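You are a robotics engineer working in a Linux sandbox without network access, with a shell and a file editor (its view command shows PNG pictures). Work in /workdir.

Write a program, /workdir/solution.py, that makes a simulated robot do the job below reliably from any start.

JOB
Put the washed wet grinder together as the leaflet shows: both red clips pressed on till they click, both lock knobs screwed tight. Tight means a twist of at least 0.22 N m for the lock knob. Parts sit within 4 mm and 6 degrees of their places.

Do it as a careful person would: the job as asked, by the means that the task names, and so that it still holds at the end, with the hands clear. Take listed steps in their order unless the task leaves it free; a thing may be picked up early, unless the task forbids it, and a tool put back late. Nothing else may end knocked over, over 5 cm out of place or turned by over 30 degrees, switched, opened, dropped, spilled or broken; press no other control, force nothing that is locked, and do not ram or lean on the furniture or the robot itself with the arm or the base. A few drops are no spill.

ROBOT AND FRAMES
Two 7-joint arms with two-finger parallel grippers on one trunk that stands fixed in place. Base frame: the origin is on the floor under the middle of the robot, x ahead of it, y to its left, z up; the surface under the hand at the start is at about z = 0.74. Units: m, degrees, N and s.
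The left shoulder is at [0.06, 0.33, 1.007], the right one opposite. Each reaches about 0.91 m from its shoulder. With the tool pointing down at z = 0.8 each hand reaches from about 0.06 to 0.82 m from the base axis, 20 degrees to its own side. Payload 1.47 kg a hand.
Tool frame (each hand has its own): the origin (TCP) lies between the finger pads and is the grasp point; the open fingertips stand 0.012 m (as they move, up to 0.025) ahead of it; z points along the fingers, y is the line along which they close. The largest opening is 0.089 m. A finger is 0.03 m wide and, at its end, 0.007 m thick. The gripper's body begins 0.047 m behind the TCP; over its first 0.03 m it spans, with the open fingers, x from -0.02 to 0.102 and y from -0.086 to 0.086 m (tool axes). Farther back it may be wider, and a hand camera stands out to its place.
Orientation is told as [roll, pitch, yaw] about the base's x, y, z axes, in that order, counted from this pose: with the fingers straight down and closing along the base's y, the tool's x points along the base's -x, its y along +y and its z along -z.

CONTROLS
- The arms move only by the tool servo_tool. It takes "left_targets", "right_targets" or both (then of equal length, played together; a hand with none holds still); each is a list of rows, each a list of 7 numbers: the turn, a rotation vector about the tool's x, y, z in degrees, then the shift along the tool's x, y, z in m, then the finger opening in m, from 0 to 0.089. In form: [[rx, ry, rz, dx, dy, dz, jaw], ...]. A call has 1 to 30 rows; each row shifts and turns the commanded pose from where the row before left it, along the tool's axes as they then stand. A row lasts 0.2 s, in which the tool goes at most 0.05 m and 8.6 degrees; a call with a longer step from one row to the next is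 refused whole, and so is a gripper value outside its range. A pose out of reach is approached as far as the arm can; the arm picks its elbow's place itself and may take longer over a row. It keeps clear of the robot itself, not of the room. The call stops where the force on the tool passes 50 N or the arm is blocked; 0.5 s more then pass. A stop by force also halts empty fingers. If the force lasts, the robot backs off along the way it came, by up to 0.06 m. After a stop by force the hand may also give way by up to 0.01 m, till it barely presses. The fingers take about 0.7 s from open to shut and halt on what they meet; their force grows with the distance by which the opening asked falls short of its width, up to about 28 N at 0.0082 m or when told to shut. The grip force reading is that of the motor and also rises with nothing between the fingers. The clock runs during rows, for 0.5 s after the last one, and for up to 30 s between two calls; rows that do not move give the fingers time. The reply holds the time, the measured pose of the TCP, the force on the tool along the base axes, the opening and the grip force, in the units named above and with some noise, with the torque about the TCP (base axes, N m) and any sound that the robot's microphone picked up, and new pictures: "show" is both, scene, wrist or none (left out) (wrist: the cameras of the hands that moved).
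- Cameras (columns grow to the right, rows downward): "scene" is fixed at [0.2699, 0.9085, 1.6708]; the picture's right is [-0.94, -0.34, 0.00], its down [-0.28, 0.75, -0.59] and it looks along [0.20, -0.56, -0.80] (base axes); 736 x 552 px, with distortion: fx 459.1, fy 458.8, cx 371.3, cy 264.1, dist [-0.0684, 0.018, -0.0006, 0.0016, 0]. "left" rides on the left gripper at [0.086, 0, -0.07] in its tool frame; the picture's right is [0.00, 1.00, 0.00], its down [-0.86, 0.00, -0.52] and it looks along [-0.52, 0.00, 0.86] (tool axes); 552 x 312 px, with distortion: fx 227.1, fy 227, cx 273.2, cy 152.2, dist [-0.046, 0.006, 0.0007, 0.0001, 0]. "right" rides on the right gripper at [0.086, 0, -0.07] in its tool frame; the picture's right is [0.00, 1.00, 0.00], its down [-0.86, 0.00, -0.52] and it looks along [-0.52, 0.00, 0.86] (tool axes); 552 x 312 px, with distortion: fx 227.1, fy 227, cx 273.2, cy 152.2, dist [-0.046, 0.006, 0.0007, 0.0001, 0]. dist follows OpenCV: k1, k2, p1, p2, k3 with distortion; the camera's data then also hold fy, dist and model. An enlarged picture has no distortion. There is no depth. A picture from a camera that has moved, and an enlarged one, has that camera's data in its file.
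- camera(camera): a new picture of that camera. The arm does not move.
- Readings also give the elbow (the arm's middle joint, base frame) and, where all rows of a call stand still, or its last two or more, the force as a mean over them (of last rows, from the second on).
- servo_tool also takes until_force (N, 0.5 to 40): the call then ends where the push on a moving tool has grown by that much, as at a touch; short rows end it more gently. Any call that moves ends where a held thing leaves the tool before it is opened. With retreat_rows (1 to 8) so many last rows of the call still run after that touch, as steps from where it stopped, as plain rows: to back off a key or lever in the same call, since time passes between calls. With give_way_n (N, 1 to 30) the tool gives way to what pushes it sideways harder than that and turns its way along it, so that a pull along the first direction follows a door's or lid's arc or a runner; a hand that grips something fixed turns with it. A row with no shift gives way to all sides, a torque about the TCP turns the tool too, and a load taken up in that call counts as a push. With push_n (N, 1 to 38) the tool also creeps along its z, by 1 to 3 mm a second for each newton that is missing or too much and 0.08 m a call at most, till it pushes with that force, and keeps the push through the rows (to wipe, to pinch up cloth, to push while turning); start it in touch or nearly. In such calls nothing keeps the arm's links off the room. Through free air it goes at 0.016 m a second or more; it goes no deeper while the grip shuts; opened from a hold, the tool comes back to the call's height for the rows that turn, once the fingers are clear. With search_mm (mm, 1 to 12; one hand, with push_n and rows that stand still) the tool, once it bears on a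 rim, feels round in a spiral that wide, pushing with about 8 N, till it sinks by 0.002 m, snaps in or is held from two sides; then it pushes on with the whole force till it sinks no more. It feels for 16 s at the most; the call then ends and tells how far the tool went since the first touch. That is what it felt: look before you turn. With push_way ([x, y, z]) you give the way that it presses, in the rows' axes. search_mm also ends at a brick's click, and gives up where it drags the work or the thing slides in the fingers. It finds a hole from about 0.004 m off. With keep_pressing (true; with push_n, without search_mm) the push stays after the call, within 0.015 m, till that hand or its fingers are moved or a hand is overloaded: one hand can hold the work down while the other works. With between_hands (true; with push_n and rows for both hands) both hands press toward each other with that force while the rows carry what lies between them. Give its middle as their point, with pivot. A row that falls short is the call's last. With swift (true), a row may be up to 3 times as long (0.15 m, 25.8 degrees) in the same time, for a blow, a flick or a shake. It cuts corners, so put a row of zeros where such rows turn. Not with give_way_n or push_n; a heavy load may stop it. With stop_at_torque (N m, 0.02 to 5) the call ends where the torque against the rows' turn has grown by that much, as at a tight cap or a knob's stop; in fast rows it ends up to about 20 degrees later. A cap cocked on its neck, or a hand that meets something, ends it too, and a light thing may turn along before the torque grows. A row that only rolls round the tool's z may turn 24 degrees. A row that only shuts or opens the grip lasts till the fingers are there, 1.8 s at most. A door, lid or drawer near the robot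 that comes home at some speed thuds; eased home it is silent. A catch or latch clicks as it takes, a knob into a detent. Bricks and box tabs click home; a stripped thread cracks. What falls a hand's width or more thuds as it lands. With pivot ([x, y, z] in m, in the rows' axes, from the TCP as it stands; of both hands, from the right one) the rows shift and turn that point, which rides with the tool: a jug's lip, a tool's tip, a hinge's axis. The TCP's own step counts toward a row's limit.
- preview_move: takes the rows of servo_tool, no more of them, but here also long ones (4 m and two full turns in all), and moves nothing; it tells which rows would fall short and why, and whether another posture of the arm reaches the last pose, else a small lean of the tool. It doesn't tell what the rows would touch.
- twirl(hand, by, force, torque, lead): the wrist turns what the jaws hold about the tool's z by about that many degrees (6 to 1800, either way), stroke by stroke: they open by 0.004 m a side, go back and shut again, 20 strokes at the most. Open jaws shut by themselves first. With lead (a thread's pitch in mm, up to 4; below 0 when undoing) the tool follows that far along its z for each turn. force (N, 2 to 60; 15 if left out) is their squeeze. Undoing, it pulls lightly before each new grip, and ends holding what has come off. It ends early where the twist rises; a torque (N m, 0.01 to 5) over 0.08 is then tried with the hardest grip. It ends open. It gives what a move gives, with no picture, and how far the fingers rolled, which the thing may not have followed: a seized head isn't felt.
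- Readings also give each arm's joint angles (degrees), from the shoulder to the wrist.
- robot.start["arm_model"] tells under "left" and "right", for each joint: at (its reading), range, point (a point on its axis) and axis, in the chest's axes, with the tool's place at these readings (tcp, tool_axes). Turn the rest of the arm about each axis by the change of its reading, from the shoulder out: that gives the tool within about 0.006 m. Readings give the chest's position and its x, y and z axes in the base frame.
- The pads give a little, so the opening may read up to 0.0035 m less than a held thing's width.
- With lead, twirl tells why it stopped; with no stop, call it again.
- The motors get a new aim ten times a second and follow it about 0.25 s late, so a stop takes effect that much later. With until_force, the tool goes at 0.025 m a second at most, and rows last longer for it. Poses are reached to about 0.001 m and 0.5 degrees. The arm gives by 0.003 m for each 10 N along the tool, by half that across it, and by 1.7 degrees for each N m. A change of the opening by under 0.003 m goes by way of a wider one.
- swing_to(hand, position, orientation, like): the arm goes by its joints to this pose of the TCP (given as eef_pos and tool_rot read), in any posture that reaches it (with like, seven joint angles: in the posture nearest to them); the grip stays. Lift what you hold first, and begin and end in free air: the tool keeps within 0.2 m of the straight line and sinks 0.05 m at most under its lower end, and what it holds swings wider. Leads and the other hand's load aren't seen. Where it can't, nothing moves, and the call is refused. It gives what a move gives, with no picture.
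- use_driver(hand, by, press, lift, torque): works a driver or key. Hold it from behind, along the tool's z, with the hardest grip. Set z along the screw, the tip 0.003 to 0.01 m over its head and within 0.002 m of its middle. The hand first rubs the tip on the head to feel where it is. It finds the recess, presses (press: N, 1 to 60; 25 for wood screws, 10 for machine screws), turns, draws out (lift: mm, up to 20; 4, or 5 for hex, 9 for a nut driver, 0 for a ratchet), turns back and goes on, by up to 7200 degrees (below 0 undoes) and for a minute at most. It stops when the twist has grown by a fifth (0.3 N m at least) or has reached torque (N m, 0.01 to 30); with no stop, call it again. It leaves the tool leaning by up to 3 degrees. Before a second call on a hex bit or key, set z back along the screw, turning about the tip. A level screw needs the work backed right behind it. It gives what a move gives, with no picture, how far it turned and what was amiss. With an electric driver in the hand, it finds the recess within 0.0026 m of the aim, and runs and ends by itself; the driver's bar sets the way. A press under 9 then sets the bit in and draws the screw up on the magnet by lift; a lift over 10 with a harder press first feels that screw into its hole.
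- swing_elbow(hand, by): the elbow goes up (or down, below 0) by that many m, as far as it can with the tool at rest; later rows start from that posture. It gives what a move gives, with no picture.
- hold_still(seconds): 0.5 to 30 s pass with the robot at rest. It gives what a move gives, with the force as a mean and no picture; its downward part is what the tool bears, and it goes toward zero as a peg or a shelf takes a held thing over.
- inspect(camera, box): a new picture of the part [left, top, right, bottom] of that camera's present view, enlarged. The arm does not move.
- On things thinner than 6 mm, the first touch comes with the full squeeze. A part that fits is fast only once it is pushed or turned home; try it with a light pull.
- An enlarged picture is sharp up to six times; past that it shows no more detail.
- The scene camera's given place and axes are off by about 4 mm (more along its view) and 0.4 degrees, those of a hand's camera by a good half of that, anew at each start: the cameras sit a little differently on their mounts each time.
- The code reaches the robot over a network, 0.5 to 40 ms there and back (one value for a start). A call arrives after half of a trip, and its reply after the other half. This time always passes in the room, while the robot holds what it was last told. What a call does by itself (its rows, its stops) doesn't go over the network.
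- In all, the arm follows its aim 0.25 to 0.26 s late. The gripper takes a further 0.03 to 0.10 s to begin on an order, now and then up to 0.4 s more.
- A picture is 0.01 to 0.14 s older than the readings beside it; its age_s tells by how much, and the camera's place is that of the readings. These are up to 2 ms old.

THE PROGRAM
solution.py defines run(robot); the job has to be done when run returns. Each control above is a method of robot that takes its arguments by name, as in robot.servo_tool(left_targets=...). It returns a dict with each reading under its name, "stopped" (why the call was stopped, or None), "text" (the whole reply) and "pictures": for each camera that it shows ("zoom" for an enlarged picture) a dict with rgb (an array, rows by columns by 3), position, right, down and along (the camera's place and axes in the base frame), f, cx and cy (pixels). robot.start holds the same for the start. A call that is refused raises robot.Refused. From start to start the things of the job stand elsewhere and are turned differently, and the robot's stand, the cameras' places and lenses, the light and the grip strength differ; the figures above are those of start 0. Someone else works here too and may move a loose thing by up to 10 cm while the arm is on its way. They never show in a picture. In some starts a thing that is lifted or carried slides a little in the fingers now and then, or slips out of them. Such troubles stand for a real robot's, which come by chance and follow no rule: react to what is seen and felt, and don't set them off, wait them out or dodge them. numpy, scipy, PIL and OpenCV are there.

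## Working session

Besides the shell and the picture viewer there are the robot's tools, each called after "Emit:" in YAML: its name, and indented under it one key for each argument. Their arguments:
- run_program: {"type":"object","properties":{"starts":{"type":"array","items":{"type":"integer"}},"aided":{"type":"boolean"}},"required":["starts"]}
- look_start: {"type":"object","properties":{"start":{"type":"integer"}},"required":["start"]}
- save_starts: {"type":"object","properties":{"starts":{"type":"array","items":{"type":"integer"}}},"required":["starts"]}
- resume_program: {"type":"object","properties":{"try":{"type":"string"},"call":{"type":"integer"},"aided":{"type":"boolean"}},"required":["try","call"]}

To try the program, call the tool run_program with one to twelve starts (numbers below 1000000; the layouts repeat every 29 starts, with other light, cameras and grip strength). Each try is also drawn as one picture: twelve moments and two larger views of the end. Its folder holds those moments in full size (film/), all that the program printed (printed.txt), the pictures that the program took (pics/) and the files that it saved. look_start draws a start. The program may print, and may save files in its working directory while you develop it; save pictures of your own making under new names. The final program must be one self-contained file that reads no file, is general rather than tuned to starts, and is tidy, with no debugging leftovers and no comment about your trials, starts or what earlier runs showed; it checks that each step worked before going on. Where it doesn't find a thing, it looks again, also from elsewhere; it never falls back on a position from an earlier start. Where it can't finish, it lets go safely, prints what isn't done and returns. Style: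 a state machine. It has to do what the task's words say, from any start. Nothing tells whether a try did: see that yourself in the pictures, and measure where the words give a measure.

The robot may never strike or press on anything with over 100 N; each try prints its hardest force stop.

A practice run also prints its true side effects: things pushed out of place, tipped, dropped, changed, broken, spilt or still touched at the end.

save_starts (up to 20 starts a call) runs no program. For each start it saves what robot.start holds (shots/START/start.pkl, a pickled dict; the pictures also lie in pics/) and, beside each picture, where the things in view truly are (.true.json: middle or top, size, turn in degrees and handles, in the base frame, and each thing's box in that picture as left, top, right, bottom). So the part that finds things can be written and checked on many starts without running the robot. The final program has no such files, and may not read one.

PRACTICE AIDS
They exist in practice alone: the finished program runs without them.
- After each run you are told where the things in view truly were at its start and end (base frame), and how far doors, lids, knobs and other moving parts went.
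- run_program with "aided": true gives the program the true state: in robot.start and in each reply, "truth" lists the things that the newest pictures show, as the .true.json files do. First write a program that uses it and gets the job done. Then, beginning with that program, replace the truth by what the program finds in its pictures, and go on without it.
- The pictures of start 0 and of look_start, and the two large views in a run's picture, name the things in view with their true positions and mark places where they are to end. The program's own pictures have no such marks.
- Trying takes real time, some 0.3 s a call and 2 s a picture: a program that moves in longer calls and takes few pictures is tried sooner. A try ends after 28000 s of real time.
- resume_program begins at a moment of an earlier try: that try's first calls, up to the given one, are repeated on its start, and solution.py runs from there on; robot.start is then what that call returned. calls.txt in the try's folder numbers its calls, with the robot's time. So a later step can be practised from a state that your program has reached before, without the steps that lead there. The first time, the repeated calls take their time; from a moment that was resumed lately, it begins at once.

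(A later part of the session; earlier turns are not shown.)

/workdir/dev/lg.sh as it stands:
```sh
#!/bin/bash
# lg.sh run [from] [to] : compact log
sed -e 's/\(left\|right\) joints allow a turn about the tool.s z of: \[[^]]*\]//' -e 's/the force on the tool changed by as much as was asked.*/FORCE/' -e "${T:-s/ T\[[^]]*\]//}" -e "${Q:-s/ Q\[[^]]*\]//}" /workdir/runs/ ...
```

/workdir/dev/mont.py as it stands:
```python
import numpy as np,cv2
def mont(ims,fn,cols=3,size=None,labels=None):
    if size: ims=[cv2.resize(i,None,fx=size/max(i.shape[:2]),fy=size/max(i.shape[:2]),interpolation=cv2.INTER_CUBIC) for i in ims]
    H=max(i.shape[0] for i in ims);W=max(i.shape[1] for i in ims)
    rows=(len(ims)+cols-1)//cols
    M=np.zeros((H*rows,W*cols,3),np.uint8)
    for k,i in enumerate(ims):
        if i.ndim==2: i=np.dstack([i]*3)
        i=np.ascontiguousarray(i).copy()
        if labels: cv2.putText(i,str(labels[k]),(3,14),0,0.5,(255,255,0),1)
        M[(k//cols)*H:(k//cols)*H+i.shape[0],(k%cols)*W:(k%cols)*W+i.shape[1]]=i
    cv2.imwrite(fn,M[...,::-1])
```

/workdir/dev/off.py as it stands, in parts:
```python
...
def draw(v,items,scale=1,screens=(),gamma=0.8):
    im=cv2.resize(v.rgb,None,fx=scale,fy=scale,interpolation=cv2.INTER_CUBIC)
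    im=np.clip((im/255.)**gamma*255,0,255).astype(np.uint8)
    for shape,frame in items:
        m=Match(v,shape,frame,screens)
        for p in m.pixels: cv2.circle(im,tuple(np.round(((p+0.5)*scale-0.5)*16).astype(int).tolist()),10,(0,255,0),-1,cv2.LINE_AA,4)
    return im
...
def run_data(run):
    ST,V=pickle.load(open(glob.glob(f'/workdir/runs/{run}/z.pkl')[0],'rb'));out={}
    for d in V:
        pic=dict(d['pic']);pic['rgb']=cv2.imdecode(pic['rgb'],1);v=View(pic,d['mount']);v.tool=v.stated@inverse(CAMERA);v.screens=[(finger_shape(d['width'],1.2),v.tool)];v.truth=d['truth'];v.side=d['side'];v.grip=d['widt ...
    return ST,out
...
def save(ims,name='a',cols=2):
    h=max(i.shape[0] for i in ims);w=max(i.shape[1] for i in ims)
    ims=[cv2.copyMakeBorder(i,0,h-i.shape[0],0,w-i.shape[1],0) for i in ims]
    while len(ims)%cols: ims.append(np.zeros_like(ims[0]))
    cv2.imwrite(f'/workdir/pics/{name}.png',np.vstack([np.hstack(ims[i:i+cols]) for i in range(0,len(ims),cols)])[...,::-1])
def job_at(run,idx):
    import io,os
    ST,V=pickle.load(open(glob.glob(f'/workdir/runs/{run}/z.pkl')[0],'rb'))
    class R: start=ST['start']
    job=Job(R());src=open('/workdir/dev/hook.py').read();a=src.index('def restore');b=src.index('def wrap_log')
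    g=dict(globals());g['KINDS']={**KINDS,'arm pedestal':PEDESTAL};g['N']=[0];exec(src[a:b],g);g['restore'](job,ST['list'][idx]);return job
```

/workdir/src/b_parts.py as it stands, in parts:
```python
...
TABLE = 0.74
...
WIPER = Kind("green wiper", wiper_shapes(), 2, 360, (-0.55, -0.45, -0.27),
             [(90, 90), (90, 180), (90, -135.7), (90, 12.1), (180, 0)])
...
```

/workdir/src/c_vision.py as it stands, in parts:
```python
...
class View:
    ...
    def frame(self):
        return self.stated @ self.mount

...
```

Emit:
run_program:
  starts: [75,77,78,88,90,94,96,97,98]

```text
start 75: the program ran to its end; ended at 1166 s after 727 calls; force stops 0; side effects: none; picture: runs/033_start75/film.png
truly, at the start (base frame, m): black coupler middle [0.287, 0.235, 0.748], turned -10.0 degrees; grinder drum middle [0.333, 0.478, 0.795], turned -104.0 degrees; white bush middle [0.236, 0.003, 0.746], turned -69.0 degrees; roller cradle middle [0.327, -0.199, 0.799], turned -177.0 degrees; roller stone middle [0.651, -0.063, 0.768], turned 178.0 degrees; green wiper middle [0.318, 0.644, 0.762], turned 128.0 degrees; roller stone middle [0.566, -0.414, 0.768], turned -170.0 degrees; green wiper middle [0.508, 0.659, 0.762], turned 13.0 degrees; drum lid middle [0.591, 0.382, 0.752], turned 85.0 degrees; lock arm middle [0.621, -0.233, 0.746], turned -64.0 degrees; red clip middle [0.245, 0.105, 0.749], turned -44.0 degrees; red clip middle [0.304, -0.043, 0.749], turned -79.0 degrees; lock knob middle [0.317, -0.352, 0.751], turned -108.0 degrees; lock knob middle [0.385, -0.47, 0.751], turned -2.0 degrees; grinder base middle [0.45, 0.084, 0.864], turned -90.0 degrees; leaflet middle [0.819, 0.16, 0.873], turned -90.0 degrees
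truly, at the end (base frame, m): grinder drum middle [0.452, 0.13, 0.882], turned -112.0 degrees; roller cradle middle [0.451, 0.13, 0.919], turned -88.0 degrees; roller stone middle [0.452, 0.081, 0.882], turned -89.0 degrees; green wiper middle [0.523, 0.128, 0.89], turned -88.0 degrees; drum lid middle [0.452, 0.129, 0.942], turned 86.0 degrees; lock arm middle [0.45, 0.042, 0.969], turned -90.0 degrees; red clip middle [0.453, 0.05, 0.922], turned -88.0 degrees; red clip middle [0.449, 0.209, 0.922], turned -88.0 degrees; lock knob middle [0.483, -0.042, 0.986], turned -127.0 degrees; lock knob middle [0.417, -0.042, 0.986], turned -24.0 degrees
The grinder is put together.
open seats 0 calls 727 real 1854 cpu 57

start 77: the program ran to its end; ended at 1232 s after 759 calls; force stops 0; side effects: none; picture: runs/033_start77/film.png
truly, at the start (base frame, m): black coupler middle [0.278, 0.147, 0.748], turned -168.0 degrees; grinder drum middle [0.32, 0.479, 0.795], turned -85.0 degrees; white bush middle [0.282, 0.086, 0.746], turned 78.0 degrees; roller cradle middle [0.281, -0.128, 0.799], turned -79.0 degrees; roller stone middle [0.559, -0.254, 0.768], turned 60.0 degrees; green wiper middle [0.293, 0.644, 0.762], turned -134.0 degrees; roller stone middle [0.417, -0.082, 0.768], turned -78.0 degrees; green wiper middle [0.527, 0.714, 0.762], turned -50.0 degrees; drum lid middle [0.587, 0.552, 0.752], turned -86.0 degrees; lock arm middle [0.58, -0.129, 0.746], turned -4.0 degrees; red clip middle [0.271, 0.043, 0.749], turned -115.0 degrees; red clip middle [0.292, 0.26, 0.749], turned 129.0 degrees; lock knob middle [0.388, -0.306, 0.751], turned 49.0 degrees; lock knob middle [0.233, -0.279, 0.751], turned 41.0 degrees; grinder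 base middle [0.45, 0.184, 0.864], turned -90.0 degrees; leaflet middle [0.797, 0.209, 0.873], turned -90.0 degrees
truly, at the end (base frame, m): grinder drum middle [0.451, 0.23, 0.882], turned -108.0 degrees; white bush middle [0.452, 0.231, 0.86], turned 156.0 degrees; roller cradle middle [0.452, 0.23, 0.919], turned -91.0 degrees; roller stone middle [0.451, 0.182, 0.882], turned 90.0 degrees; green wiper middle [0.38, 0.235, 0.89], turned 89.0 degrees; roller stone middle [0.452, 0.279, 0.882], turned -90.0 degrees; green wiper middle [0.523, 0.226, 0.89], turned -91.0 degrees; drum lid middle [0.451, 0.231, 0.942], turned -88.0 degrees; lock arm middle [0.451, 0.142, 0.969], turned -90.0 degrees; red clip middle [0.452, 0.31, 0.922], turned -91.0 degrees; lock knob middle [0.483, 0.058, 0.986], turned 33.0 degrees; lock knob middle [0.417, 0.058, 0.986], turned 119.0 degrees
settle: the black coupler is no longer in the fingers
carry: stopped in row 7 (left hand): the held thing left the tool; the commanded pose is now the measured one
The grinder is put together.
open seats 0 calls 759 real 1837 cpu 55

start 78: the program ran to its end; ended at 1127 s after 714 calls; force stops 0; side effects: none; picture: runs/033_start78/film.png
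truly, at the start (base frame, m): black coupler middle [0.3, 0.269, 0.748], turned -154.0 degrees; grinder drum middle [0.383, 0.446, 0.795], turned -100.0 degrees; white bush middle [0.368, -0.127, 0.746], turned 21.0 degrees; roller cradle middle [0.414, -0.283, 0.799], turned 106.0 degrees; roller stone middle [0.561, -0.405, 0.768], turned -146.0 degrees; green wiper middle [0.547, 0.57, 0.762], turned 38.0 degrees; roller stone middle [0.294, -0.482, 0.768], turned 80.0 degrees; green wiper middle [0.518, 0.642, 0.762], turned -73.0 degrees; drum lid middle [0.634, 0.401, 0.752], turned -82.0 degrees; lock arm middle [0.58, -0.234, 0.746], turned -90.0 degrees; red clip middle [0.342, 0.17, 0.749], turned -180.0 degrees; red clip middle [0.287, 0.045, 0.749], turned 38.0 degrees; lock knob middle [0.405, -0.467, 0.751], turned -71.0 degrees; lock knob middle [0.74, -0.131, 0.751], turned 27.0 degrees; grinder base middle [0.5, 0.084, 0.864], turned -90.0 degrees
truly, at the end (base frame, m): black coupler middle [0.501, 0.13, 0.833], turned -180.0 degrees; grinder drum middle [0.5, 0.13, 0.882], turned -101.0 degrees; white bush middle [0.5, 0.13, 0.86], turned 19.0 degrees; roller cradle middle [0.501, 0.13, 0.919], turned 91.0 degrees; roller stone middle [0.503, 0.081, 0.882], turned -89.0 degrees; green wiper middle [0.429, 0.132, 0.89], turned 92.0 degrees; green wiper middle [0.573, 0.128, 0.89], turned -89.0 degrees; drum lid middle [0.5, 0.129, 0.942], turned -84.0 degrees; lock arm middle [0.5, 0.042, 0.969], turned -90.0 degrees; red clip middle [0.503, 0.051, 0.922], turned 91.0 degrees; red clip middle [0.499, 0.209, 0.922], turned 91.0 degrees; lock knob middle [0.467, -0.042, 0.986], turned -89.0 degrees; lock knob middle [0.533, -0.042, 0.986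], turned 5.0 degrees
The grinder is put together.
open seats 0 calls 714 real 1683 cpu 64

start 88: the program ran to its end; ended at 1169 s after 715 calls; force stops 0; side effects: none; picture: runs/033_start88/film.png
truly, at the start (base frame, m): black coupler middle [0.282, 0.296, 0.748], turned 89.0 degrees; grinder drum middle [0.349, 0.497, 0.795], turned -72.0 degrees; white bush middle [0.236, 0.21, 0.746], turned 97.0 degrees; roller cradle middle [0.312, -0.105, 0.799], turned -97.0 degrees; roller stone middle [0.484, -0.09, 0.768], turned -146.0 degrees; green wiper middle [0.466, 0.709, 0.762], turned -125.0 degrees; roller stone middle [0.364, -0.374, 0.768], turned -84.0 degrees; green wiper middle [0.339, 0.693, 0.762], turned 68.0 degrees; drum lid middle [0.638, 0.575, 0.752], turned -77.0 degrees; lock arm middle [0.552, -0.256, 0.746], turned 180.0 degrees; red clip middle [0.304, 0.121, 0.749], turned -37.0 degrees; red clip middle [0.291, 0.074, 0.749], turned -55.0 degrees; lock knob middle [0.273, -0.242, 0.751], turned 176.0 degrees; lock knob middle [0.36, -0.278, 0.751], turned 11.0 degrees; grinder base middle [0.45, 0.184, 0.864], turned -90.0 degrees; leaflet middle [0.737, 0.18, 0.873], turned -74.0 degrees
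truly, at the end (base frame, m): grinder drum middle [0.45, 0.231, 0.882], turned -69.0 degrees; roller cradle middle [0.45, 0.231, 0.919], turned -91.0 degrees; roller stone middle [0.449, 0.183, 0.882], turned -91.0 degrees; green wiper middle [0.522, 0.226, 0.89], turned -91.0 degrees; roller stone middle [0.451, 0.28, 0.882], turned -91.0 degrees; green wiper middle [0.378, 0.236, 0.89], turned 90.0 degrees; drum lid middle [0.451, 0.23, 0.942], turned -75.0 degrees; lock arm middle [0.449, 0.142, 0.969], turned -90.0 degrees; red clip middle [0.451, 0.31, 0.922], turned 90.0 degrees; red clip middle [0.449, 0.152, 0.922], turned -91.0 degrees; lock knob middle [0.483, 0.058, 0.986], turned -148.0 degrees; lock knob middle [0.417, 0.058, 0.986], turned -13.0 degrees
The grinder is put together.
open seats 0 calls 715 real 1823 cpu 46

start 90: the program ran to its end; ended at 1169 s after 723 calls; force stops 0; side effects: none; picture: runs/033_start90/film.png
truly, at the start (base frame, m): black coupler middle [0.36, 0.229, 0.748], turned -174.0 degrees; grinder drum middle [0.415, 0.528, 0.795], turned -99.0 degrees; white bush middle [0.366, 0.115, 0.746], turned 82.0 degrees; roller cradle middle [0.429, -0.138, 0.799], turned -93.0 degrees; roller stone middle [0.355, -0.285, 0.768], turned 139.0 degrees; green wiper middle [0.453, 0.703, 0.762], turned -140.0 degrees; roller stone middle [0.572, -0.279, 0.768], turned -115.0 degrees; green wiper middle [0.338, 0.708, 0.762], turned -139.0 degrees; drum lid middle [0.673, 0.615, 0.752], turned -167.0 degrees; lock arm middle [0.803, -0.077, 0.746], turned -156.0 degrees; red clip middle [0.38, 0.052, 0.749], turned -91.0 degrees; red clip middle [0.345, 0.005, 0.749], turned 62.0 degrees; lock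 knob middle [0.621, -0.099, 0.751], turned 18.0 degrees; lock knob middle [0.589, -0.166, 0.751], turned -4.0 degrees; grinder base middle [0.55, 0.184, 0.864], turned -90.0 degrees
truly, at the end (base frame, m): black coupler middle [0.55, 0.23, 0.833], turned -90.0 degrees; grinder drum middle [0.55, 0.23, 0.882], turned -112.0 degrees; white bush middle [0.549, 0.231, 0.86], turned 141.0 degrees; roller cradle middle [0.55, 0.231, 0.919], turned -90.0 degrees; roller stone middle [0.551, 0.181, 0.882], turned -90.0 degrees; roller stone middle [0.551, 0.28, 0.882], turned -90.0 degrees; green wiper middle [0.479, 0.235, 0.89], turned 90.0 degrees; drum lid middle [0.55, 0.229, 0.942], turned -165.0 degrees; lock arm middle [0.549, 0.142, 0.969], turned -90.0 degrees; red clip middle [0.55, 0.31, 0.921], turned -90.0 degrees; red clip middle [0.55, 0.152, 0.923], turned 91.0 degrees; lock knob middle [0.583, 0.058, 0.986], turned 7.0 degrees; lock knob middle [0.517, 0.058, 0.986], turned -28.0 degrees
The grinder is put together.
open seats 0 calls 723 real 1881 cpu 46

start 94: the program ran to its end; ended at 1259 s after 774 calls; force stops 0; side effects: none; picture: runs/033_start94/film.png
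truly, at the start (base frame, m): black coupler middle [0.277, 0.384, 0.748], turned -96.0 degrees; grinder drum middle [0.323, 0.548, 0.795], turned -90.0 degrees; roller cradle middle [0.281, -0.08, 0.799], turned -88.0 degrees; roller stone middle [0.419, -0.015, 0.768], turned -93.0 degrees; green wiper middle [0.288, 0.874, 0.762], turned 136.0 degrees; roller stone middle [0.421, -0.246, 0.768], turned -157.0 degrees; green wiper middle [0.399, 0.735, 0.762], turned 56.0 degrees; drum lid middle [0.574, 0.61, 0.752], turned 70.0 degrees; lock arm middle [0.54, -0.063, 0.746], turned -87.0 degrees; red clip middle [0.274, 0.138, 0.749], turned -111.0 degrees; red clip middle [0.228, 0.148, 0.749], turned 15.0 degrees; lock knob middle [0.418, -0.118, 0.751], turned 127.0 degrees; lock knob middle [0.569, -0.268, 0.751], turned 98.0 degrees; grinder base middle [0.45, 0.234, 0.864], turned -90.0 degrees
truly, at the end (base frame, m): grinder drum middle [0.45, 0.28, 0.882], turned -90.0 degrees; roller cradle middle [0.45, 0.28, 0.919], turned -90.0 degrees; roller stone middle [0.45, 0.33, 0.882], turned -89.0 degrees; green wiper middle [0.521, 0.276, 0.89], turned -90.0 degrees; roller stone middle [0.45, 0.232, 0.882], turned -89.0 degrees; green wiper middle [0.379, 0.285, 0.89], turned 90.0 degrees; drum lid middle [0.449, 0.279, 0.942], turned 69.0 degrees; lock arm middle [0.451, 0.191, 0.969], turned -90.0 degrees; red clip middle [0.45, 0.359, 0.922], turned -90.0 degrees; red clip middle [0.45, 0.201, 0.922], turned 90.0 degrees; lock knob middle [0.417, 0.108, 0.986], turned 104.0 degrees; lock knob middle [0.483, 0.108, 0.986], turned 72.0 degrees
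carry: the black coupler is no longer in the fingers
The grinder is put together.
open seats 0 calls 774 real 1890 cpu 61

start 96: the program ran to its end; ended at 1183 s after 851 calls; force stops 0; side effects: none; picture: runs/033_start96/film.png
truly, at the start (base frame, m): black coupler middle [0.268, 0.066, 0.748], turned 92.0 degrees; grinder drum middle [0.352, 0.515, 0.795], turned -90.0 degrees; white bush middle [0.22, 0.252, 0.746], turned 109.0 degrees; roller cradle middle [0.299, -0.106, 0.799], turned -87.0 degrees; roller stone middle [0.36, -0.299, 0.768], turned -92.0 degrees; green wiper middle [0.569, 0.71, 0.762], turned 157.0 degrees; roller stone middle [0.64, 0.047, 0.768], turned 82.0 degrees; green wiper middle [0.389, 0.778, 0.762], turned -13.0 degrees; drum lid middle [0.602, 0.545, 0.752], turned -90.0 degrees; lock arm middle [0.542, -0.131, 0.746], turned -23.0 degrees; red clip middle [0.284, 0.127, 0.749], turned 178.0 degrees; red clip middle [0.299, 0.274, 0.749], turned 122.0 degrees; lock knob middle [0.496, -0.272, 0.751], turned -135.0 degrees; lock knob middle [0.287, -0.291, 0.751], turned -176.0 degrees; grinder base middle [0.45, 0.184, 0.864], turned -90.0 degrees
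truly, at the end (base frame, m): grinder drum middle [0.45, 0.23, 0.882], turned -89.0 degrees; roller cradle middle [0.45, 0.231, 0.919], turned -89.0 degrees; roller stone middle [0.451, 0.181, 0.882], turned -90.0 degrees; green wiper middle [0.341, -0.074, 0.749], turned 87.0 degrees; roller stone middle [0.449, 0.278, 0.882], turned 91.0 degrees; green wiper middle [0.389, 0.778, 0.762], turned -13.0 degrees; drum lid middle [0.602, 0.545, 0.752], turned -90.0 degrees; lock arm middle [0.542, -0.131, 0.746], turned -23.0 degrees; red clip middle [0.449, 0.31, 0.922], turned 91.0 degrees; red clip middle [0.451, 0.151, 0.922], turned -90.0 degrees; lock knob middle [0.287, -0.291, 0.751], turned -176.0 degrees
carry: stopped in row 17 (left hand): the held thing left the tool; the commanded pose is now the measured one
take: the fingers missed the green wiper
take: the fingers missed the green wiper
take: the fingers missed the green wiper
take: the fingers missed the green wiper
take: the fingers missed the green wiper
take: the fingers missed the green wiper
Not done: green wiper, green wiper, drum lid, lock arm, lock knob, lock knob
open seats 6 calls 851 real 1466 cpu 155

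start 97: the program ran to its end; ended at 1482 s after 904 calls; force stops 0; side effects: none; picture: runs/033_start97/film.png
truly, at the start (base frame, m): black coupler middle [0.261, 0.284, 0.748], turned 174.0 degrees; grinder drum middle [0.34, 0.51, 0.795], turned -90.0 degrees; white bush middle [0.268, 0.367, 0.746], turned -94.0 degrees; roller cradle middle [0.287, -0.126, 0.799], turned -83.0 degrees; roller stone middle [0.439, -0.382, 0.768], turned -80.0 degrees; green wiper middle [0.279, 0.708, 0.762], turned -150.0 degrees; roller stone middle [0.418, -0.172, 0.768], turned -81.0 degrees; green wiper middle [0.544, 0.765, 0.762], turned -90.0 degrees; drum lid middle [0.585, 0.528, 0.752], turned -93.0 degrees; lock arm middle [0.59, -0.239, 0.746], turned -174.0 degrees; red clip middle [0.309, 0.148, 0.749], turned 10.0 degrees; red clip middle [0.288, 0.042, 0.749], turned 71.0 degrees; lock knob middle [0.288, -0.288, 0.751], turned 163.0 degrees; lock knob middle [0.466, -0.061, 0.751], turned 141.0 degrees; grinder base middle [0.45, 0.184, 0.864], turned -90.0 degrees
truly, at the end (base frame, m): grinder drum middle [0.451, 0.231, 0.882], turned -90.0 degrees; roller cradle middle [0.451, 0.231, 0.919], turned -90.0 degrees; roller stone middle [0.451, 0.183, 0.882], turned -90.0 degrees; roller stone middle [0.451, 0.281, 0.882], turned 90.0 degrees; green wiper middle [0.379, 0.236, 0.89], turned 89.0 degrees; drum lid middle [0.45, 0.232, 0.942], turned -94.0 degrees; lock arm middle [0.451, 0.142, 0.969], turned -90.0 degrees; red clip middle [0.45, 0.152, 0.922], turned -90.0 degrees; lock knob middle [0.417, 0.058, 0.986], turned -163.0 degrees; lock knob middle [0.483, 0.058, 0.986], turned 94.0 degrees
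carry: stopped in row 8 (left hand): the held thing left the tool; the commanded pose is now the measured one
carry: stopped in row 12 (left hand): the held thing left the tool; the commanded pose is now the measured one
The grinder is put together.
open seats 0 calls 904 real 2121 cpu 95

start 98: the program ran to its end; ended at 1090 s after 657 calls; force stops 0; side effects: none; picture: runs/033_start98/film.png
truly, at the start (base frame, m): black coupler middle [0.318, 0.223, 0.748], turned 38.0 degrees; grinder drum middle [0.355, 0.477, 0.795], turned -92.0 degrees; white bush middle [0.337, 0.106, 0.746], turned -37.0 degrees; roller cradle middle [0.385, -0.202, 0.799], turned -81.0 degrees; roller stone middle [0.536, -0.034, 0.768], turned 88.0 degrees; green wiper middle [0.505, 0.554, 0.762], turned -172.0 degrees; roller stone middle [0.523, -0.371, 0.768], turned 28.0 degrees; green wiper middle [0.346, 0.795, 0.762], turned 24.0 degrees; drum lid middle [0.732, 0.551, 0.752], turned 152.0 degrees; lock arm middle [0.701, -0.186, 0.746], turned 111.0 degrees; red clip middle [0.267, 0.083, 0.749], turned -59.0 degrees; red clip middle [0.431, -0.013, 0.749], turned 116.0 degrees; lock knob middle [0.423, -0.38, 0.751], turned -145.0 degrees; lock knob middle [0.37, -0.053, 0.751], turned -69.0 degrees; grinder base middle [0.5, 0.184, 0.864], turned -90.0 degrees
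truly, at the end (base frame, m): black coupler middle [0.501, 0.23, 0.833], turned 89.0 degrees; grinder drum middle [0.5, 0.229, 0.882], turned -93.0 degrees; white bush middle [0.5, 0.23, 0.86], turned 50.0 degrees; roller cradle middle [0.5, 0.23, 0.919], turned -88.0 degrees; roller stone middle [0.498, 0.279, 0.882], turned 92.0 degrees; green wiper middle [0.571, 0.228, 0.89], turned -88.0 degrees; roller stone middle [0.501, 0.18, 0.882], turned 91.0 degrees; green wiper middle [0.428, 0.231, 0.89], turned 92.0 degrees; drum lid middle [0.5, 0.229, 0.942], turned 151.0 degrees; lock arm middle [0.5, 0.142, 0.969], turned -90.0 degrees; red clip middle [0.497, 0.309, 0.922], turned -88.0 degrees; red clip middle [0.502, 0.15, 0.922], turned -88.0 degrees; lock knob middle [0.467, 0.058, 0.986], turned -172.0 degrees; lock knob middle [0.533, 0.058, 0.986], turned -92.0 degrees
The grinder is put together.
open seats 0 calls 657 real 1675 cpu 53
```

```bash
cd /workdir; grep -n "SETBACK" runs/033_start96/log.txt; n=$(grep -n SETBACK runs/033_start96/log.txt | head -1 | cut -d: -f1); W=190 dev/lg.sh 033_start96 $((n-22)) | grep -vE "^    |swing [lr] n0 \{'by|servo [lr] n1  .*w88|sight_closely.*(knob|lid|arm)" | head -150
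```

```text
625:!! SETBACK stopped in row 17 (left hand): the held thing left the tool; the commanded pose is now the measured one
689:!! SETBACK the fingers missed the green wiper
746:!! SETBACK the fingers missed the green wiper
805:!! SETBACK the fingers missed the green wiper
864:!! SETBACK the fingers missed the green wiper
921:!! SETBACK the fingers missed the green wiper
978:!! SETBACK the fingers missed the green wiper
== verify #103 n474 real 803 cpu 41
  475 t588 servo l n1  p[449.0 152.4 252.4] F[-0.4 0.4 0.1] w34.6 g0 
 measure_fitted 0.1s [0.79] [449.8 150.5 173.1] h-89.9 l2.4 
== choose #104 n476 real 805 cpu 41
 PLAN 0s green wiper left cost 1.7 pitch 0  from [576.5 719.3 -0.0] h157.5 l0.0 to [389.1 229.6 126.6] h90.2 l0.1
== approach #105 n476 real 805 cpu 41
  477 t590 servo l n1  p[449.1 152.1 252.0] F[0.4 0.4 -0.1] w34.6 g0 
  478 t595 servo l n21  p[578.7 722.4 140.8] F[-0.2 -0.5 0.4] w34.6 g0 
  479 t597 servo l n1  p[577.4 722.5 140.4] F[-0.2 -0.4 0.9] w35.8 g0 
 sight_closely 0.1s green wiper 0.75 q0.75 m0.9 s1.00 [576.9 720.3 -0.0] h156.8 l0.0 
  481 t600 servo l n12 {'until_force': 7} p[576.9 722.5 79.8] F[-0.2 0.2 0.1] w35.8 g0 
  482 t601 servo l n1  p[576.8 722.6 79.9] F[0.2 0.1 -0.8] w35.8 g0 
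 sight_closely 0.1s green wiper 0.75 q0.75 m1.0 s1.00 [577.3 720.2 -0.0] h156.9 l0.0 
== take #106 n483 real 818 cpu 41
  484 t603 servo l n10 {'until_force': 7} p[577.0 722.6 44.3] F[-0.6 0.2 -0.4] w35.8 g0 
  485 t604 servo l n1  p[577.9 722.9 44.6] F[0.5 -0.5 0.1] w17.8 g28 
  486 t605 servo l n1  p[577.9 722.9 44.6] F[0.4 -0.4 -0.6] w17.8 g28 
 measure_grip 0.0s [576.7 719.6 0.0] h156.4 l0.0 
== lift #107 n487 real 824 cpu 41
  488 t606 servo l n4  p[577.5 722.8 70.0] F[0.0 0.6 -0.2] w17.8 g28 
== carry #108 n488 real 826 cpu 41
  489 t610 servo l n22  p[499.2 324.6 297.3] F[-0.4 -2.6 2.3] w0.0 g22 heard: thud | stopped in row 17 (left hand): the held thing left the tool; the commanded pose is now the measured one
!! SETBACK stopped in row 17 (left hand): the held thing left the tool; the commanded pose is now the measured one
== recover #109 n489 real 831 cpu 41
  490 t612 servo l n3  p[500.4 327.5 295.2] F[-1.2 -0.2 0.1] w0.0 g23 
  491 t613 servo l n1  p[500.4 327.6 295.6] F[-0.5 -0.2 0.5] w25.6 g0 
  492 t615 servo l n7 {'until_force': 10} p[500.3 327.4 330.4] F[0.2 0.2 0.2] w25.6 g0 
  493 t616 servo l n4  p[500.5 327.6 360.5] F[-0.1 0.4 -0.3] w25.6 g0 
== search #110 n493 real 836 cpu 41
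  494 t621 servo l n23  p[387.9 271.8 254.6] F[0.3 -0.1 0.4] w25.6 g0 
  495 t622 servo l n1  p[388.0 271.1 254.3] F[-0.3 -0.3 0.0] w25.6 g0 
 sight_closely 0.1s green wiper 0.75 q0.79 m2.0 s1.00 [381.8 765.5 -0.0] h-12.5 l0.0 
 scan 6.3s ['green wiper']
  499 t631 servo l n5  p[420.7 371.1 254.9] F[0.1 0.0 0.5] w88.9 g0 
 sight_closely 0.1s green wiper 0.69 q0.69 m1.5 s1.00 [641.7 438.4 10.3] h41.3 l90.0 
 scan 3.7s []

== choose #111 n503 real 867 cpu 52
== examine #112 n503 real 867 cpu 52
  504 t641 servo l n20  p[629.6 424.1 204.4] F[0.1 0.1 -0.6] w88.9 g0 
  507 t647 servo l n20  p[651.5 419.1 110.3] F[0.1 -0.1 -0.4] w88.9 g0 
  510 t650 servo l n9  p[668.2 411.6 109.9] F[-0.9 -0.2 0.0] w88.9 g0 
  513 t653 servo l n10  p[656.1 419.9 111.1] F[-0.2 -0.8 0.1] w88.9 g0 
  516 t656 servo l n4  p[660.3 423.7 110.9] F[0.1 0.0 -0.2] w88.9 g0 
  518 t659 servo l n8  p[679.4 442.5 110.1] F[0.1 -0.7 -0.4] w88.9 g0 
  522 t663 servo l n9  p[662.8 446.7 110.0] F[0.1 -0.1 1.4] w88.9 g0 
  526 t666 servo l n7  p[653.3 438.7 110.7] F[-1.3 -0.1 0.3] w88.9 g0 
  528 t669 servo l n4  p[648.0 435.6 109.6] F[0.2 1.0 -0.2] w88.9 g0 
  perches ['[642.1 438.8 10.3] h41.5 l90.0 e548 a0.70', '[642.1 438.9 10.0] h42.0 l90.1 e585 a0.71', '[672.6 407.1 4.2] h-140.4 l90.5 e-80 a0.18', '[658.1 428.9 -15.0] h-48.1 l11.9 e-207 a0.
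 tell_rest 10.5s green wiper views 6 0.70 [642.1 438.8 10.3] h41.5 l90.0 z[0.7 -0.7 0.0] up[-1.0 0.2 0.0] 
== choose #113 n530 real 911 cpu 63
 PLAN 2s green wiper left cost 11.5 pitch 0 RELAY from [642.1 438.8 10.3] h41.5 l90.0 to [346.2 -50.3 10.3] h-45.0 l90.0
== approach #114 n530 real 913 cpu 65
  531 t683 servo l n1  p[648.2 435.7 109.7] F[0.0 0.3 -0.3] w33.8 g0 
  532 t689 servo l n27  p[651.8 424.9 116.8] F[-0.1 -0.1 -0.3] w33.8 g0 
  533 t690 servo l n1  p[651.8 424.7 116.8] F[0.0 1.1 -0.1] w33.8 g0 
 sight_closely 0.1s green wiper 0.76 q0.76 m1.3 s1.00 [642.2 438.8 10.3] h41.6 l90.0 
  535 t693 servo l n12 {'until_force': 7} p[652.2 424.5 56.2] F[0.6 0.1 -0.4] w33.8 g0 
  536 t694 servo l n1  p[652.1 424.7 56.2] F[0.0 0.7 -1.1] w33.8 g0 
 sight_closely 0.1s green wiper 0.73 q0.73 m0.9 s0.94 [642.1 439.0 10.3] h41.5 l90.0 
== take #115 n537 real 937 cpu 65
  538 t696 servo l n7 {'until_force': 7} p[653.5 425.9 34.2] F[-0.2 0.6 5.5] w33.9 g1 
  539 t696 servo l n1  p[654.9 425.8 38.5] F[-2.9 0.6 11.9] w19.2 g27 
!! SETBACK the fingers missed the green wiper
== recover #116 n539 real 940 cpu 65
  540 t698 servo l n3  p[655.3 425.8 38.5] F[-2.3 1.3 11.8] w19.2 g28 
  541 t699 servo l n1  p[656.1 425.6 42.9] F[-0.1 -0.2 0.6] w23.7 g0 
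  542 t701 servo l n6 {'until_force': 10} p[651.9 425.3 55.5] F[0.5 0.0 -0.6] w23.7 g0 
  543 t702 servo l n4  p[656.3 425.2 98.8] F[0.2 0.3 0.6] w23.7 g0 
== search #117 n543 real 947 cpu 65
  544 t707 servo l n20  p[648.5 540.1 254.9] F[-0.4 0.0 -0.6] w23.7 g0 
  545 t708 servo l n1  p[648.7 539.8 255.3] F[-0.2 -1.0 -0.3] w23.7 g0 
 sight_closely 0.1s green wiper 0.75 q0.75 m1.5 s0.98 [643.2 438.6 10.3] h41.3 l90.0 
 scan 0.0s []

== choose #118 n549 real 953 cpu 65
== examine #119 n549 real 953 cpu 65
  550 t712 servo l n14  p[632.4 424.3 204.2] F[0.4 0.5 0.3] w88.8 g0 
  553 t718 servo l n21  p[653.1 418.0 110.1] F[0.4 0.2 0.7] w88.8 g0 
  556 t722 servo l n9  p[670.7 412.8 109.5] F[-0.2 -0.2 -0.4] w88.8 g0 
  559 t725 servo l n10  p[656.9 418.6 110.5] F[-0.3 0.5 1.1] w88.8 g0 
  562 t728 servo l n10  p[680.4 441.5 109.1] F[0.0 -0.2 0.3] w88.8 g0 
  565 t731 servo l n9  p[664.3 447.5 109.1] F[0.2 1.0 -0.2] w88.8 g0 
  568 t733 servo l n4  p[660.0 444.1 110.2] F[-0.4 -0.3 -0.7] w88.8 g0 
  570 t736 servo l n7  p[650.7 436.3 109.4] F[-0.1 -0.2 -0.3] w88.8 g0 
  perches ['[642.7 438.4 10.3] h41.2 l90.0 e575 a0.73', '[642.7 438.4 10.0] h40.7 l89.9 e590 a0.74', '[673.0 406.5 3.9] h-138.2 l89.9 e-71 a0.18', '[658.3 427.8 -15.8] h-48.3 l10.7 e-200 a0.
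 tell_rest 11.3s green wiper views 6 0.75 [642.7 438.4 10.3] h41.2 l90.0 z[0.7 -0.8 0.0] up[-1.0 0.2 0.0] 
== choose #120 n573 real 993 cpu 77
 PLAN 3s green wiper left cost 13.2 pitch 0 RELAY from [642.7 438.4 10.3] h41.2 l90.0 to [317.3 -86.8 10.3] h90.0 l90.0
== approach #121 n573 real 996 cpu 80
  574 t753 servo l n1  p[650.9 436.1 108.5] F[0.8 0.2 0.8] w33.7 g0 
  575 t755 servo l n6  p[652.4 424.4 117.9] F[-0.1 0.5 -0.3] w33.7 g0 
  576 t755 servo l n1  p[652.4 424.4 118.0] F[-1.0 1.4 -0.7] w33.7 g0 
 sight_closely 0.1s green wiper 0.71 q0.71 m1.5 s1.00 [642.8 438.4 10.3] h41.2 l90.0 
  578 t758 servo l n13 {'until_force': 7} p[652.5 424.2 58.1] F[0.7 -0.8 0.6] w33.7 g0 
  579 t759 servo l n1  p[652.6 424.4 58.4] F[0.2 0.3 0.2] w33.7 g0 
 sight_closely 0.1s green wiper 0.69 q0.69 m1.3 s0.91 [642.7 438.4 10.3] h41.2 l90.0 
== take #122 n580 real 1012 cpu 80
  581 t761 servo l n7 {'until_force': 7} p[654.3 425.0 34.4] F[0.5 0.7 6.3] w33.9 g1 
  582 t762 servo l n1  p[655.6 425.5 39.2] F[-1.6 0.5 12.1] w19.3 g28 
!! SETBACK the fingers missed the green wiper
== recover #123 n582 real 1015 cpu 80
  583 t763 servo l n3  p[655.8 425.5 39.3] F[-1.5 -0.1 11.8] w19.3 g28 
  584 t765 servo l n1  p[656.7 426.0 43.0] F[0.1 -0.3 0.0] w23.5 g0 
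  585 t767 servo l n6 {'until_force': 10} p[652.9 424.1 56.2] F[0.6 0.1 1.0] w23.5 g0 
  586 t768 servo l n4  p[656.8 426.0 99.2] F[-0.1 -0.9 0.1] w23.5 g0 
== search #124 n586 real 1021 cpu 80
  587 t774 servo l n28  p[685.7 322.0 254.9] F[0.7 0.7 0.7] w23.5 g0 
  588 t775 servo l n1  p[685.6 322.0 254.8] F[-0.5 -1.0 0.0] w23.5 g0 
 sight_closely 0.1s green wiper 0.64 q0.70 m2.2 s1.00 [383.8 764.6 -0.0] h-12.6 l0.0 
 sight_closely 0.1s green wiper 0.76 q0.76 m1.4 s1.00 [644.0 439.3 10.3] h41.0 l90.0 
 scan 0.0s []

== choose #125 n593 real 1030 cpu 80
== examine #126 n593 real 1030 cpu 80
  594 t780 servo l n14  p[631.5 424.7 205.0] F[0.6 0.8 0.2] w88.6 g0 
  597 t785 servo l n16  p[647.8 420.5 134.8] F[0.3 0.0 -0.1] w88.6 g0 
  599 t788 servo l n7  p[654.5 420.0 110.2] F[0.2 0.0 0.6] w88.6 g0 
  602 t791 servo l n9  p[671.0 414.0 109.7] F[0.0 -0.3 0.3] w88.6 g0 
  605 t794 servo l n10  p[658.2 420.9 110.6] F[-0.6 0.2 -0.1] w88.6 g0 
  608 t798 servo l n10  p[681.5 442.7 109.9] F[0.2 0.1 0.8] w88.6 g0 
  611 t801 servo l n9  p[665.1 447.7 111.0] F[-0.3 0.6 0.8] w88.6 g0 
  614 t804 servo l n7  p[654.1 439.8 110.6] F[-0.1 -0.4 0.5] w88.6 g0 
  616 t806 servo l n4  p[651.2 436.7 109.4] F[0.0 -0.1 -0.9] w88.6 g0 
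  perches ['[644.1 439.6 10.3] h41.0 l90.0 e571 a0.72', '[644.2 439.6 10.1] h41.3 l90.1 e580 a0.73', '[674.4 407.6 4.3] h-140.4 l90.4 e-68 a0.20', '[659.9 429.1 -15.2] h-48.5 l11.2 e-207 a0.
 tell_rest 10.8s green wiper views 6 0.76 [644.1 439.6 10.3] h41.0 l90.0 z[0.7 -0.8 0.0] up[-1.0 0.2 0.0] 
== choose #127 n618 real 1074 cpu 91
 PLAN 3s green wiper left cost 16.5 pitch 0 RELAY from [644.1 439.6 10.3] h41.0 l90.0 to [317.3 -86.8 10.3] h90.0 l90.0
== approach #128 n618 real 1077 cpu 94
  619 t821 servo l n1  p[651.3 436.5 109.3] F[0.3 -0.3 -0.2] w33.2 g0 
  620 t827 servo l n27  p[654.7 425.0 116.1] F[0.3 0.8 -0.1] w33.2 g0 
  621 t828 servo l n1  p[654.8 424.9 116.1] F[-0.6 -0.5 0.6] w33.2 g0 
 sight_closely 0.1s green wiper 0.75 q0.75 m1.3 s1.00 [644.0 439.4 10.3] h41.2 l90.0 
  623 t831 servo l n12 {'until_force': 7} p[654.2 425.5 57.6] F[0.1 -0.2 0.0] w33.2 g0 
  624 t832 servo l n1  p[654.0 425.4 57.2] F[0.1 -0.6 0.5] w33.2 g0 
 sight_closely 0.1s green wiper 0.72 q0.72 m0.9 s0.93 [643.9 439.8 10.3] h41.1 l90.0 
== take #129 n625 real 1095 cpu 94
  626 t834 servo l n7 {'until_force': 7} p[655.7 426.0 33.8] F[-0.9 0.8 4.8] w34.2 g1 
  627 t834 servo l n1  p[656.9 426.7 38.7] F[-2.4 -0.8 12.1] w19.2 g28 
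!! SETBACK the fingers missed the green wiper
== recover #130 n627 real 1098 cpu 94
  628 t836 servo l n3  p[657.3 426.6 39.0] F[-2.5 0.7 10.4] w19.2 g28 
  629 t837 servo l n1  p[658.3 426.7 43.1] F[0.2 0.0 -0.5] w23.8 g0 
  630 t839 servo l n6 {'until_force': 10} p[654.6 426.3 56.0] F[-0.4 -0.1 0.0] w23.8 g0 
  631 t840 servo l n4  p[657.8 426.8 98.1] F[0.4 0.3 -0.2] w23.8 g0 
== search #131 n631 real 1105 cpu 94
  632 t843 servo l n10  p[631.4 425.8 275.8] F[0.7 -0.1 0.3] w23.8 g0 
  633 t844 servo l n1  p[631.6 425.7 276.0] F[0.5 -0.2 -0.9] w23.8 g0 
  634 t845 servo l n1  p[631.6 425.7 275.9] F[0.1 -0.7 -0.9] w89.2 g0 
 sight_closely 0.1s green wiper 0.67 q0.74 m2.2 s1.00 [382.9 766.6 -0.0] h-14.4 l0.0 
```

```bash
cd /workdir; export OMP_NUM_THREADS=1 OPENBLAS_NUM_THREADS=1; W=190 dev/lg.sh 033_start96 810 | grep -E "PLAN|SETBACK|^== (take|give|fin|rel|check|set_|lift|carry)|tell_rest|until_force|g2[0-9]|left at" | head -70; cat > /tmp/v.py <<'E'
exec(open('/workdir/dev/off.py').read())
ST,V=run_data('033_start96')
print([n for n in V if 495<n<550])
job=job_at('033_start96',115);mv=job.move
print(mv.grip.width,mv.opening,(mv.thing.frame@mv.grip.frame)[:3,3]-[0,0,TABLE])
ims=[draw(V[n],[(WIPER.look,mv.thing.frame)]) if k else V[n].rgb for n,k in ((500,0),(509,1),(515,0),(521,1),(534,0),(537,1)) if n in V]
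save(ims)
E
python /tmp/v.py
```

```text
 tell_rest 10.1s green wiper views 6 0.70 [645.2 441.5 10.3] h42.7 l90.0 z[0.7 -0.7 0.0] up[-1.0 0.2 0.0] 
 PLAN 3s green wiper left cost 17.9 pitch 0 RELAY from [645.2 441.5 10.3] h42.7 l90.0 to [317.3 -86.8 10.3] h90.0 l90.0
  668 t892 servo l n12 {'until_force': 7} p[655.5 427.7 57.7] F[0.3 -0.7 -0.9] w34.0 g0 
== take #136 n670 real 1167 cpu 108
  671 t894 servo l n7 {'until_force': 7} p[657.7 429.0 33.7] F[-0.3 1.4 5.1] w34.5 g0 
  672 t895 servo l n1  p[659.4 429.1 38.5] F[-2.8 0.1 11.8] w19.9 g28 
!! SETBACK the fingers missed the green wiper
  673 t896 servo l n3  p[659.7 429.0 38.7] F[-2.5 0.3 11.1] w19.9 g28 
  675 t900 servo l n6 {'until_force': 10} p[655.7 427.4 55.9] F[-0.5 -0.8 0.7] w23.4 g0 
 tell_rest 10.6s green wiper views 6 0.75 [647.2 442.4 10.3] h42.8 l90.0 z[0.7 -0.7 0.0] up[-1.0 0.2 0.0] 
 PLAN 3s green wiper left cost 20.9 pitch 0 RELAY from [647.2 442.4 10.3] h42.8 l90.0 to [317.3 -86.8 10.3] h90.0 l90.0
  711 t964 servo l n12 {'until_force': 7} p[658.5 427.8 57.6] F[-0.1 0.6 0.2] w34.3 g0 
== take #143 n713 real 1247 cpu 122
  714 t967 servo l n7 {'until_force': 7} p[659.1 429.2 33.7] F[-0.2 0.8 5.5] w34.3 g0 
  715 t968 servo l n1  p[660.4 429.6 38.5] F[-3.0 0.1 12.0] w19.7 g28 
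!! SETBACK the fingers missed the green wiper
  716 t969 servo l n3  p[660.7 429.6 38.6] F[-0.7 -0.5 11.0] w19.1 g28 
  718 t972 servo l n6 {'until_force': 10} p[657.6 428.7 55.5] F[0.5 -0.4 -0.5] w23.5 g0 
 tell_rest 10.4s green wiper views 6 0.74 [649.3 444.3 10.3] h43.0 l90.0 z[0.7 -0.7 0.0] up[-1.0 0.2 0.0] 
 PLAN 2s green wiper left cost 21.9 pitch 0 RELAY from [649.3 444.3 10.3] h43.0 l90.0 to [317.3 -86.8 10.3] h90.0 l90.0
  754 t1028 servo l n12 {'until_force': 7} p[660.1 431.0 58.1] F[0.0 0.5 0.2] w33.7 g0 
== take #150 n756 real 1314 cpu 135
  757 t1031 servo l n7 {'until_force': 7} p[661.7 431.8 33.6] F[-0.8 0.5 4.8] w33.7 g1 
  758 t1032 servo l n1  p[662.9 432.5 38.4] F[-3.2 -0.5 11.4] w19.9 g28 
!! SETBACK the fingers missed the green wiper
  759 t1033 servo l n3  p[663.4 432.4 38.4] F[-2.5 0.6 10.9] w19.9 g28 
  761 t1037 servo l n6 {'until_force': 10} p[660.5 430.8 55.5] F[0.0 0.4 0.1] w23.7 g0 
 tell_rest 9.8s green wiper views 6 0.74 [651.1 446.2 10.3] h43.4 l90.0 z[0.7 -0.7 0.0] up[-1.0 0.2 0.0] 
 PLAN 2s green wiper left cost 24.5 pitch 44 RELAY from [651.1 446.2 10.3] h43.4 l90.0 to [317.3 -86.8 10.3] h90.0 l90.0
  803 t1106 servo l n12 {'until_force': 7} p[652.6 443.4 61.5] F[-0.4 0.3 0.3] w35.4 g0 
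== take #157 n805 real 1389 cpu 148
  806 t1109 servo l n8 {'until_force': 7} p[654.1 444.3 36.7] F[-0.2 -0.4 4.0] w35.4 g0 
  807 t1110 servo l n1  p[655.1 444.9 41.8] F[-3.7 -0.1 13.4] w20.5 g28 
  808 t1110 servo l n1  p[655.4 444.9 42.0] F[-3.4 -0.4 13.1] w19.8 g28 
== lift #158 n809 real 1393 cpu 148
  810 t1112 servo l n4  p[652.8 443.6 58.3] F[0.6 0.2 -0.3] w16.1 g28 
== carry #159 n810 real 1394 cpu 148
  811 t1113 swing l n0 {'by': 0.15} p[653.1 443.8 59.3] F[-0.5 -0.8 0.6] w16.1 g28 left hand out of reach, approached as far as the arm can: row 1
  812 t1117 servo l n17  p[527.5 63.4 326.2] F[-0.3 -1.2 -0.2] w16.1 g28 
  813 t1118 swing l n0 {'by': 0.15} p[527.5 63.4 325.8] F[0.3 -0.2 -0.4] w16.1 g29 left hand out of reach, approached as far as the arm can: row 1
  814 t1122 servo l n13  p[320.2 -88.2 110.2] F[0.2 0.2 0.5] w16.1 g28 
== set_down #160 n814 real 1408 cpu 149
  815 t1125 servo l n10 {'until_force': 6} p[320.6 -87.9 63.8] F[-0.9 0.1 0.0] w16.1 g28 
  816 t1127 servo l n12 {'until_force': 6} p[320.9 -87.3 46.5] F[0.1 -0.7 -0.8] w16.1 g28 stopped in row 9 (left hand): FORCE
== release #161 n816 real 1413 cpu 149
  818 t1129 servo l n6 {'until_force': 10} p[320.9 -87.5 72.8] F[-0.3 -0.2 0.3] w25.6 g0 
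 left at [317.7 -86.6 15.2] h89.7 l89.9 off [-4.8 1.2 0.4][-0.2 -0.1 -0.1]
== check_spot #162 n819 real 1417 cpu 149
 tell_rest 6.3s green wiper views 6 0.71 [317.5 -85.1 10.3] h86.7 l90.0 z[1.0 -0.1 -0.0] up[-1.0 0.2 -0.0] 
== give_up #166 n850 real 1458 cpu 155
== finish #167 n850 real 1458 cpu 155
[497, 498, 502, 503, 509, 512, 515, 521, 525, 530, 534, 537, 547, 548, 549]
0.015860291011959907 0.033860291011959906 [0.65247126 0.42483402 0.02998959]
```

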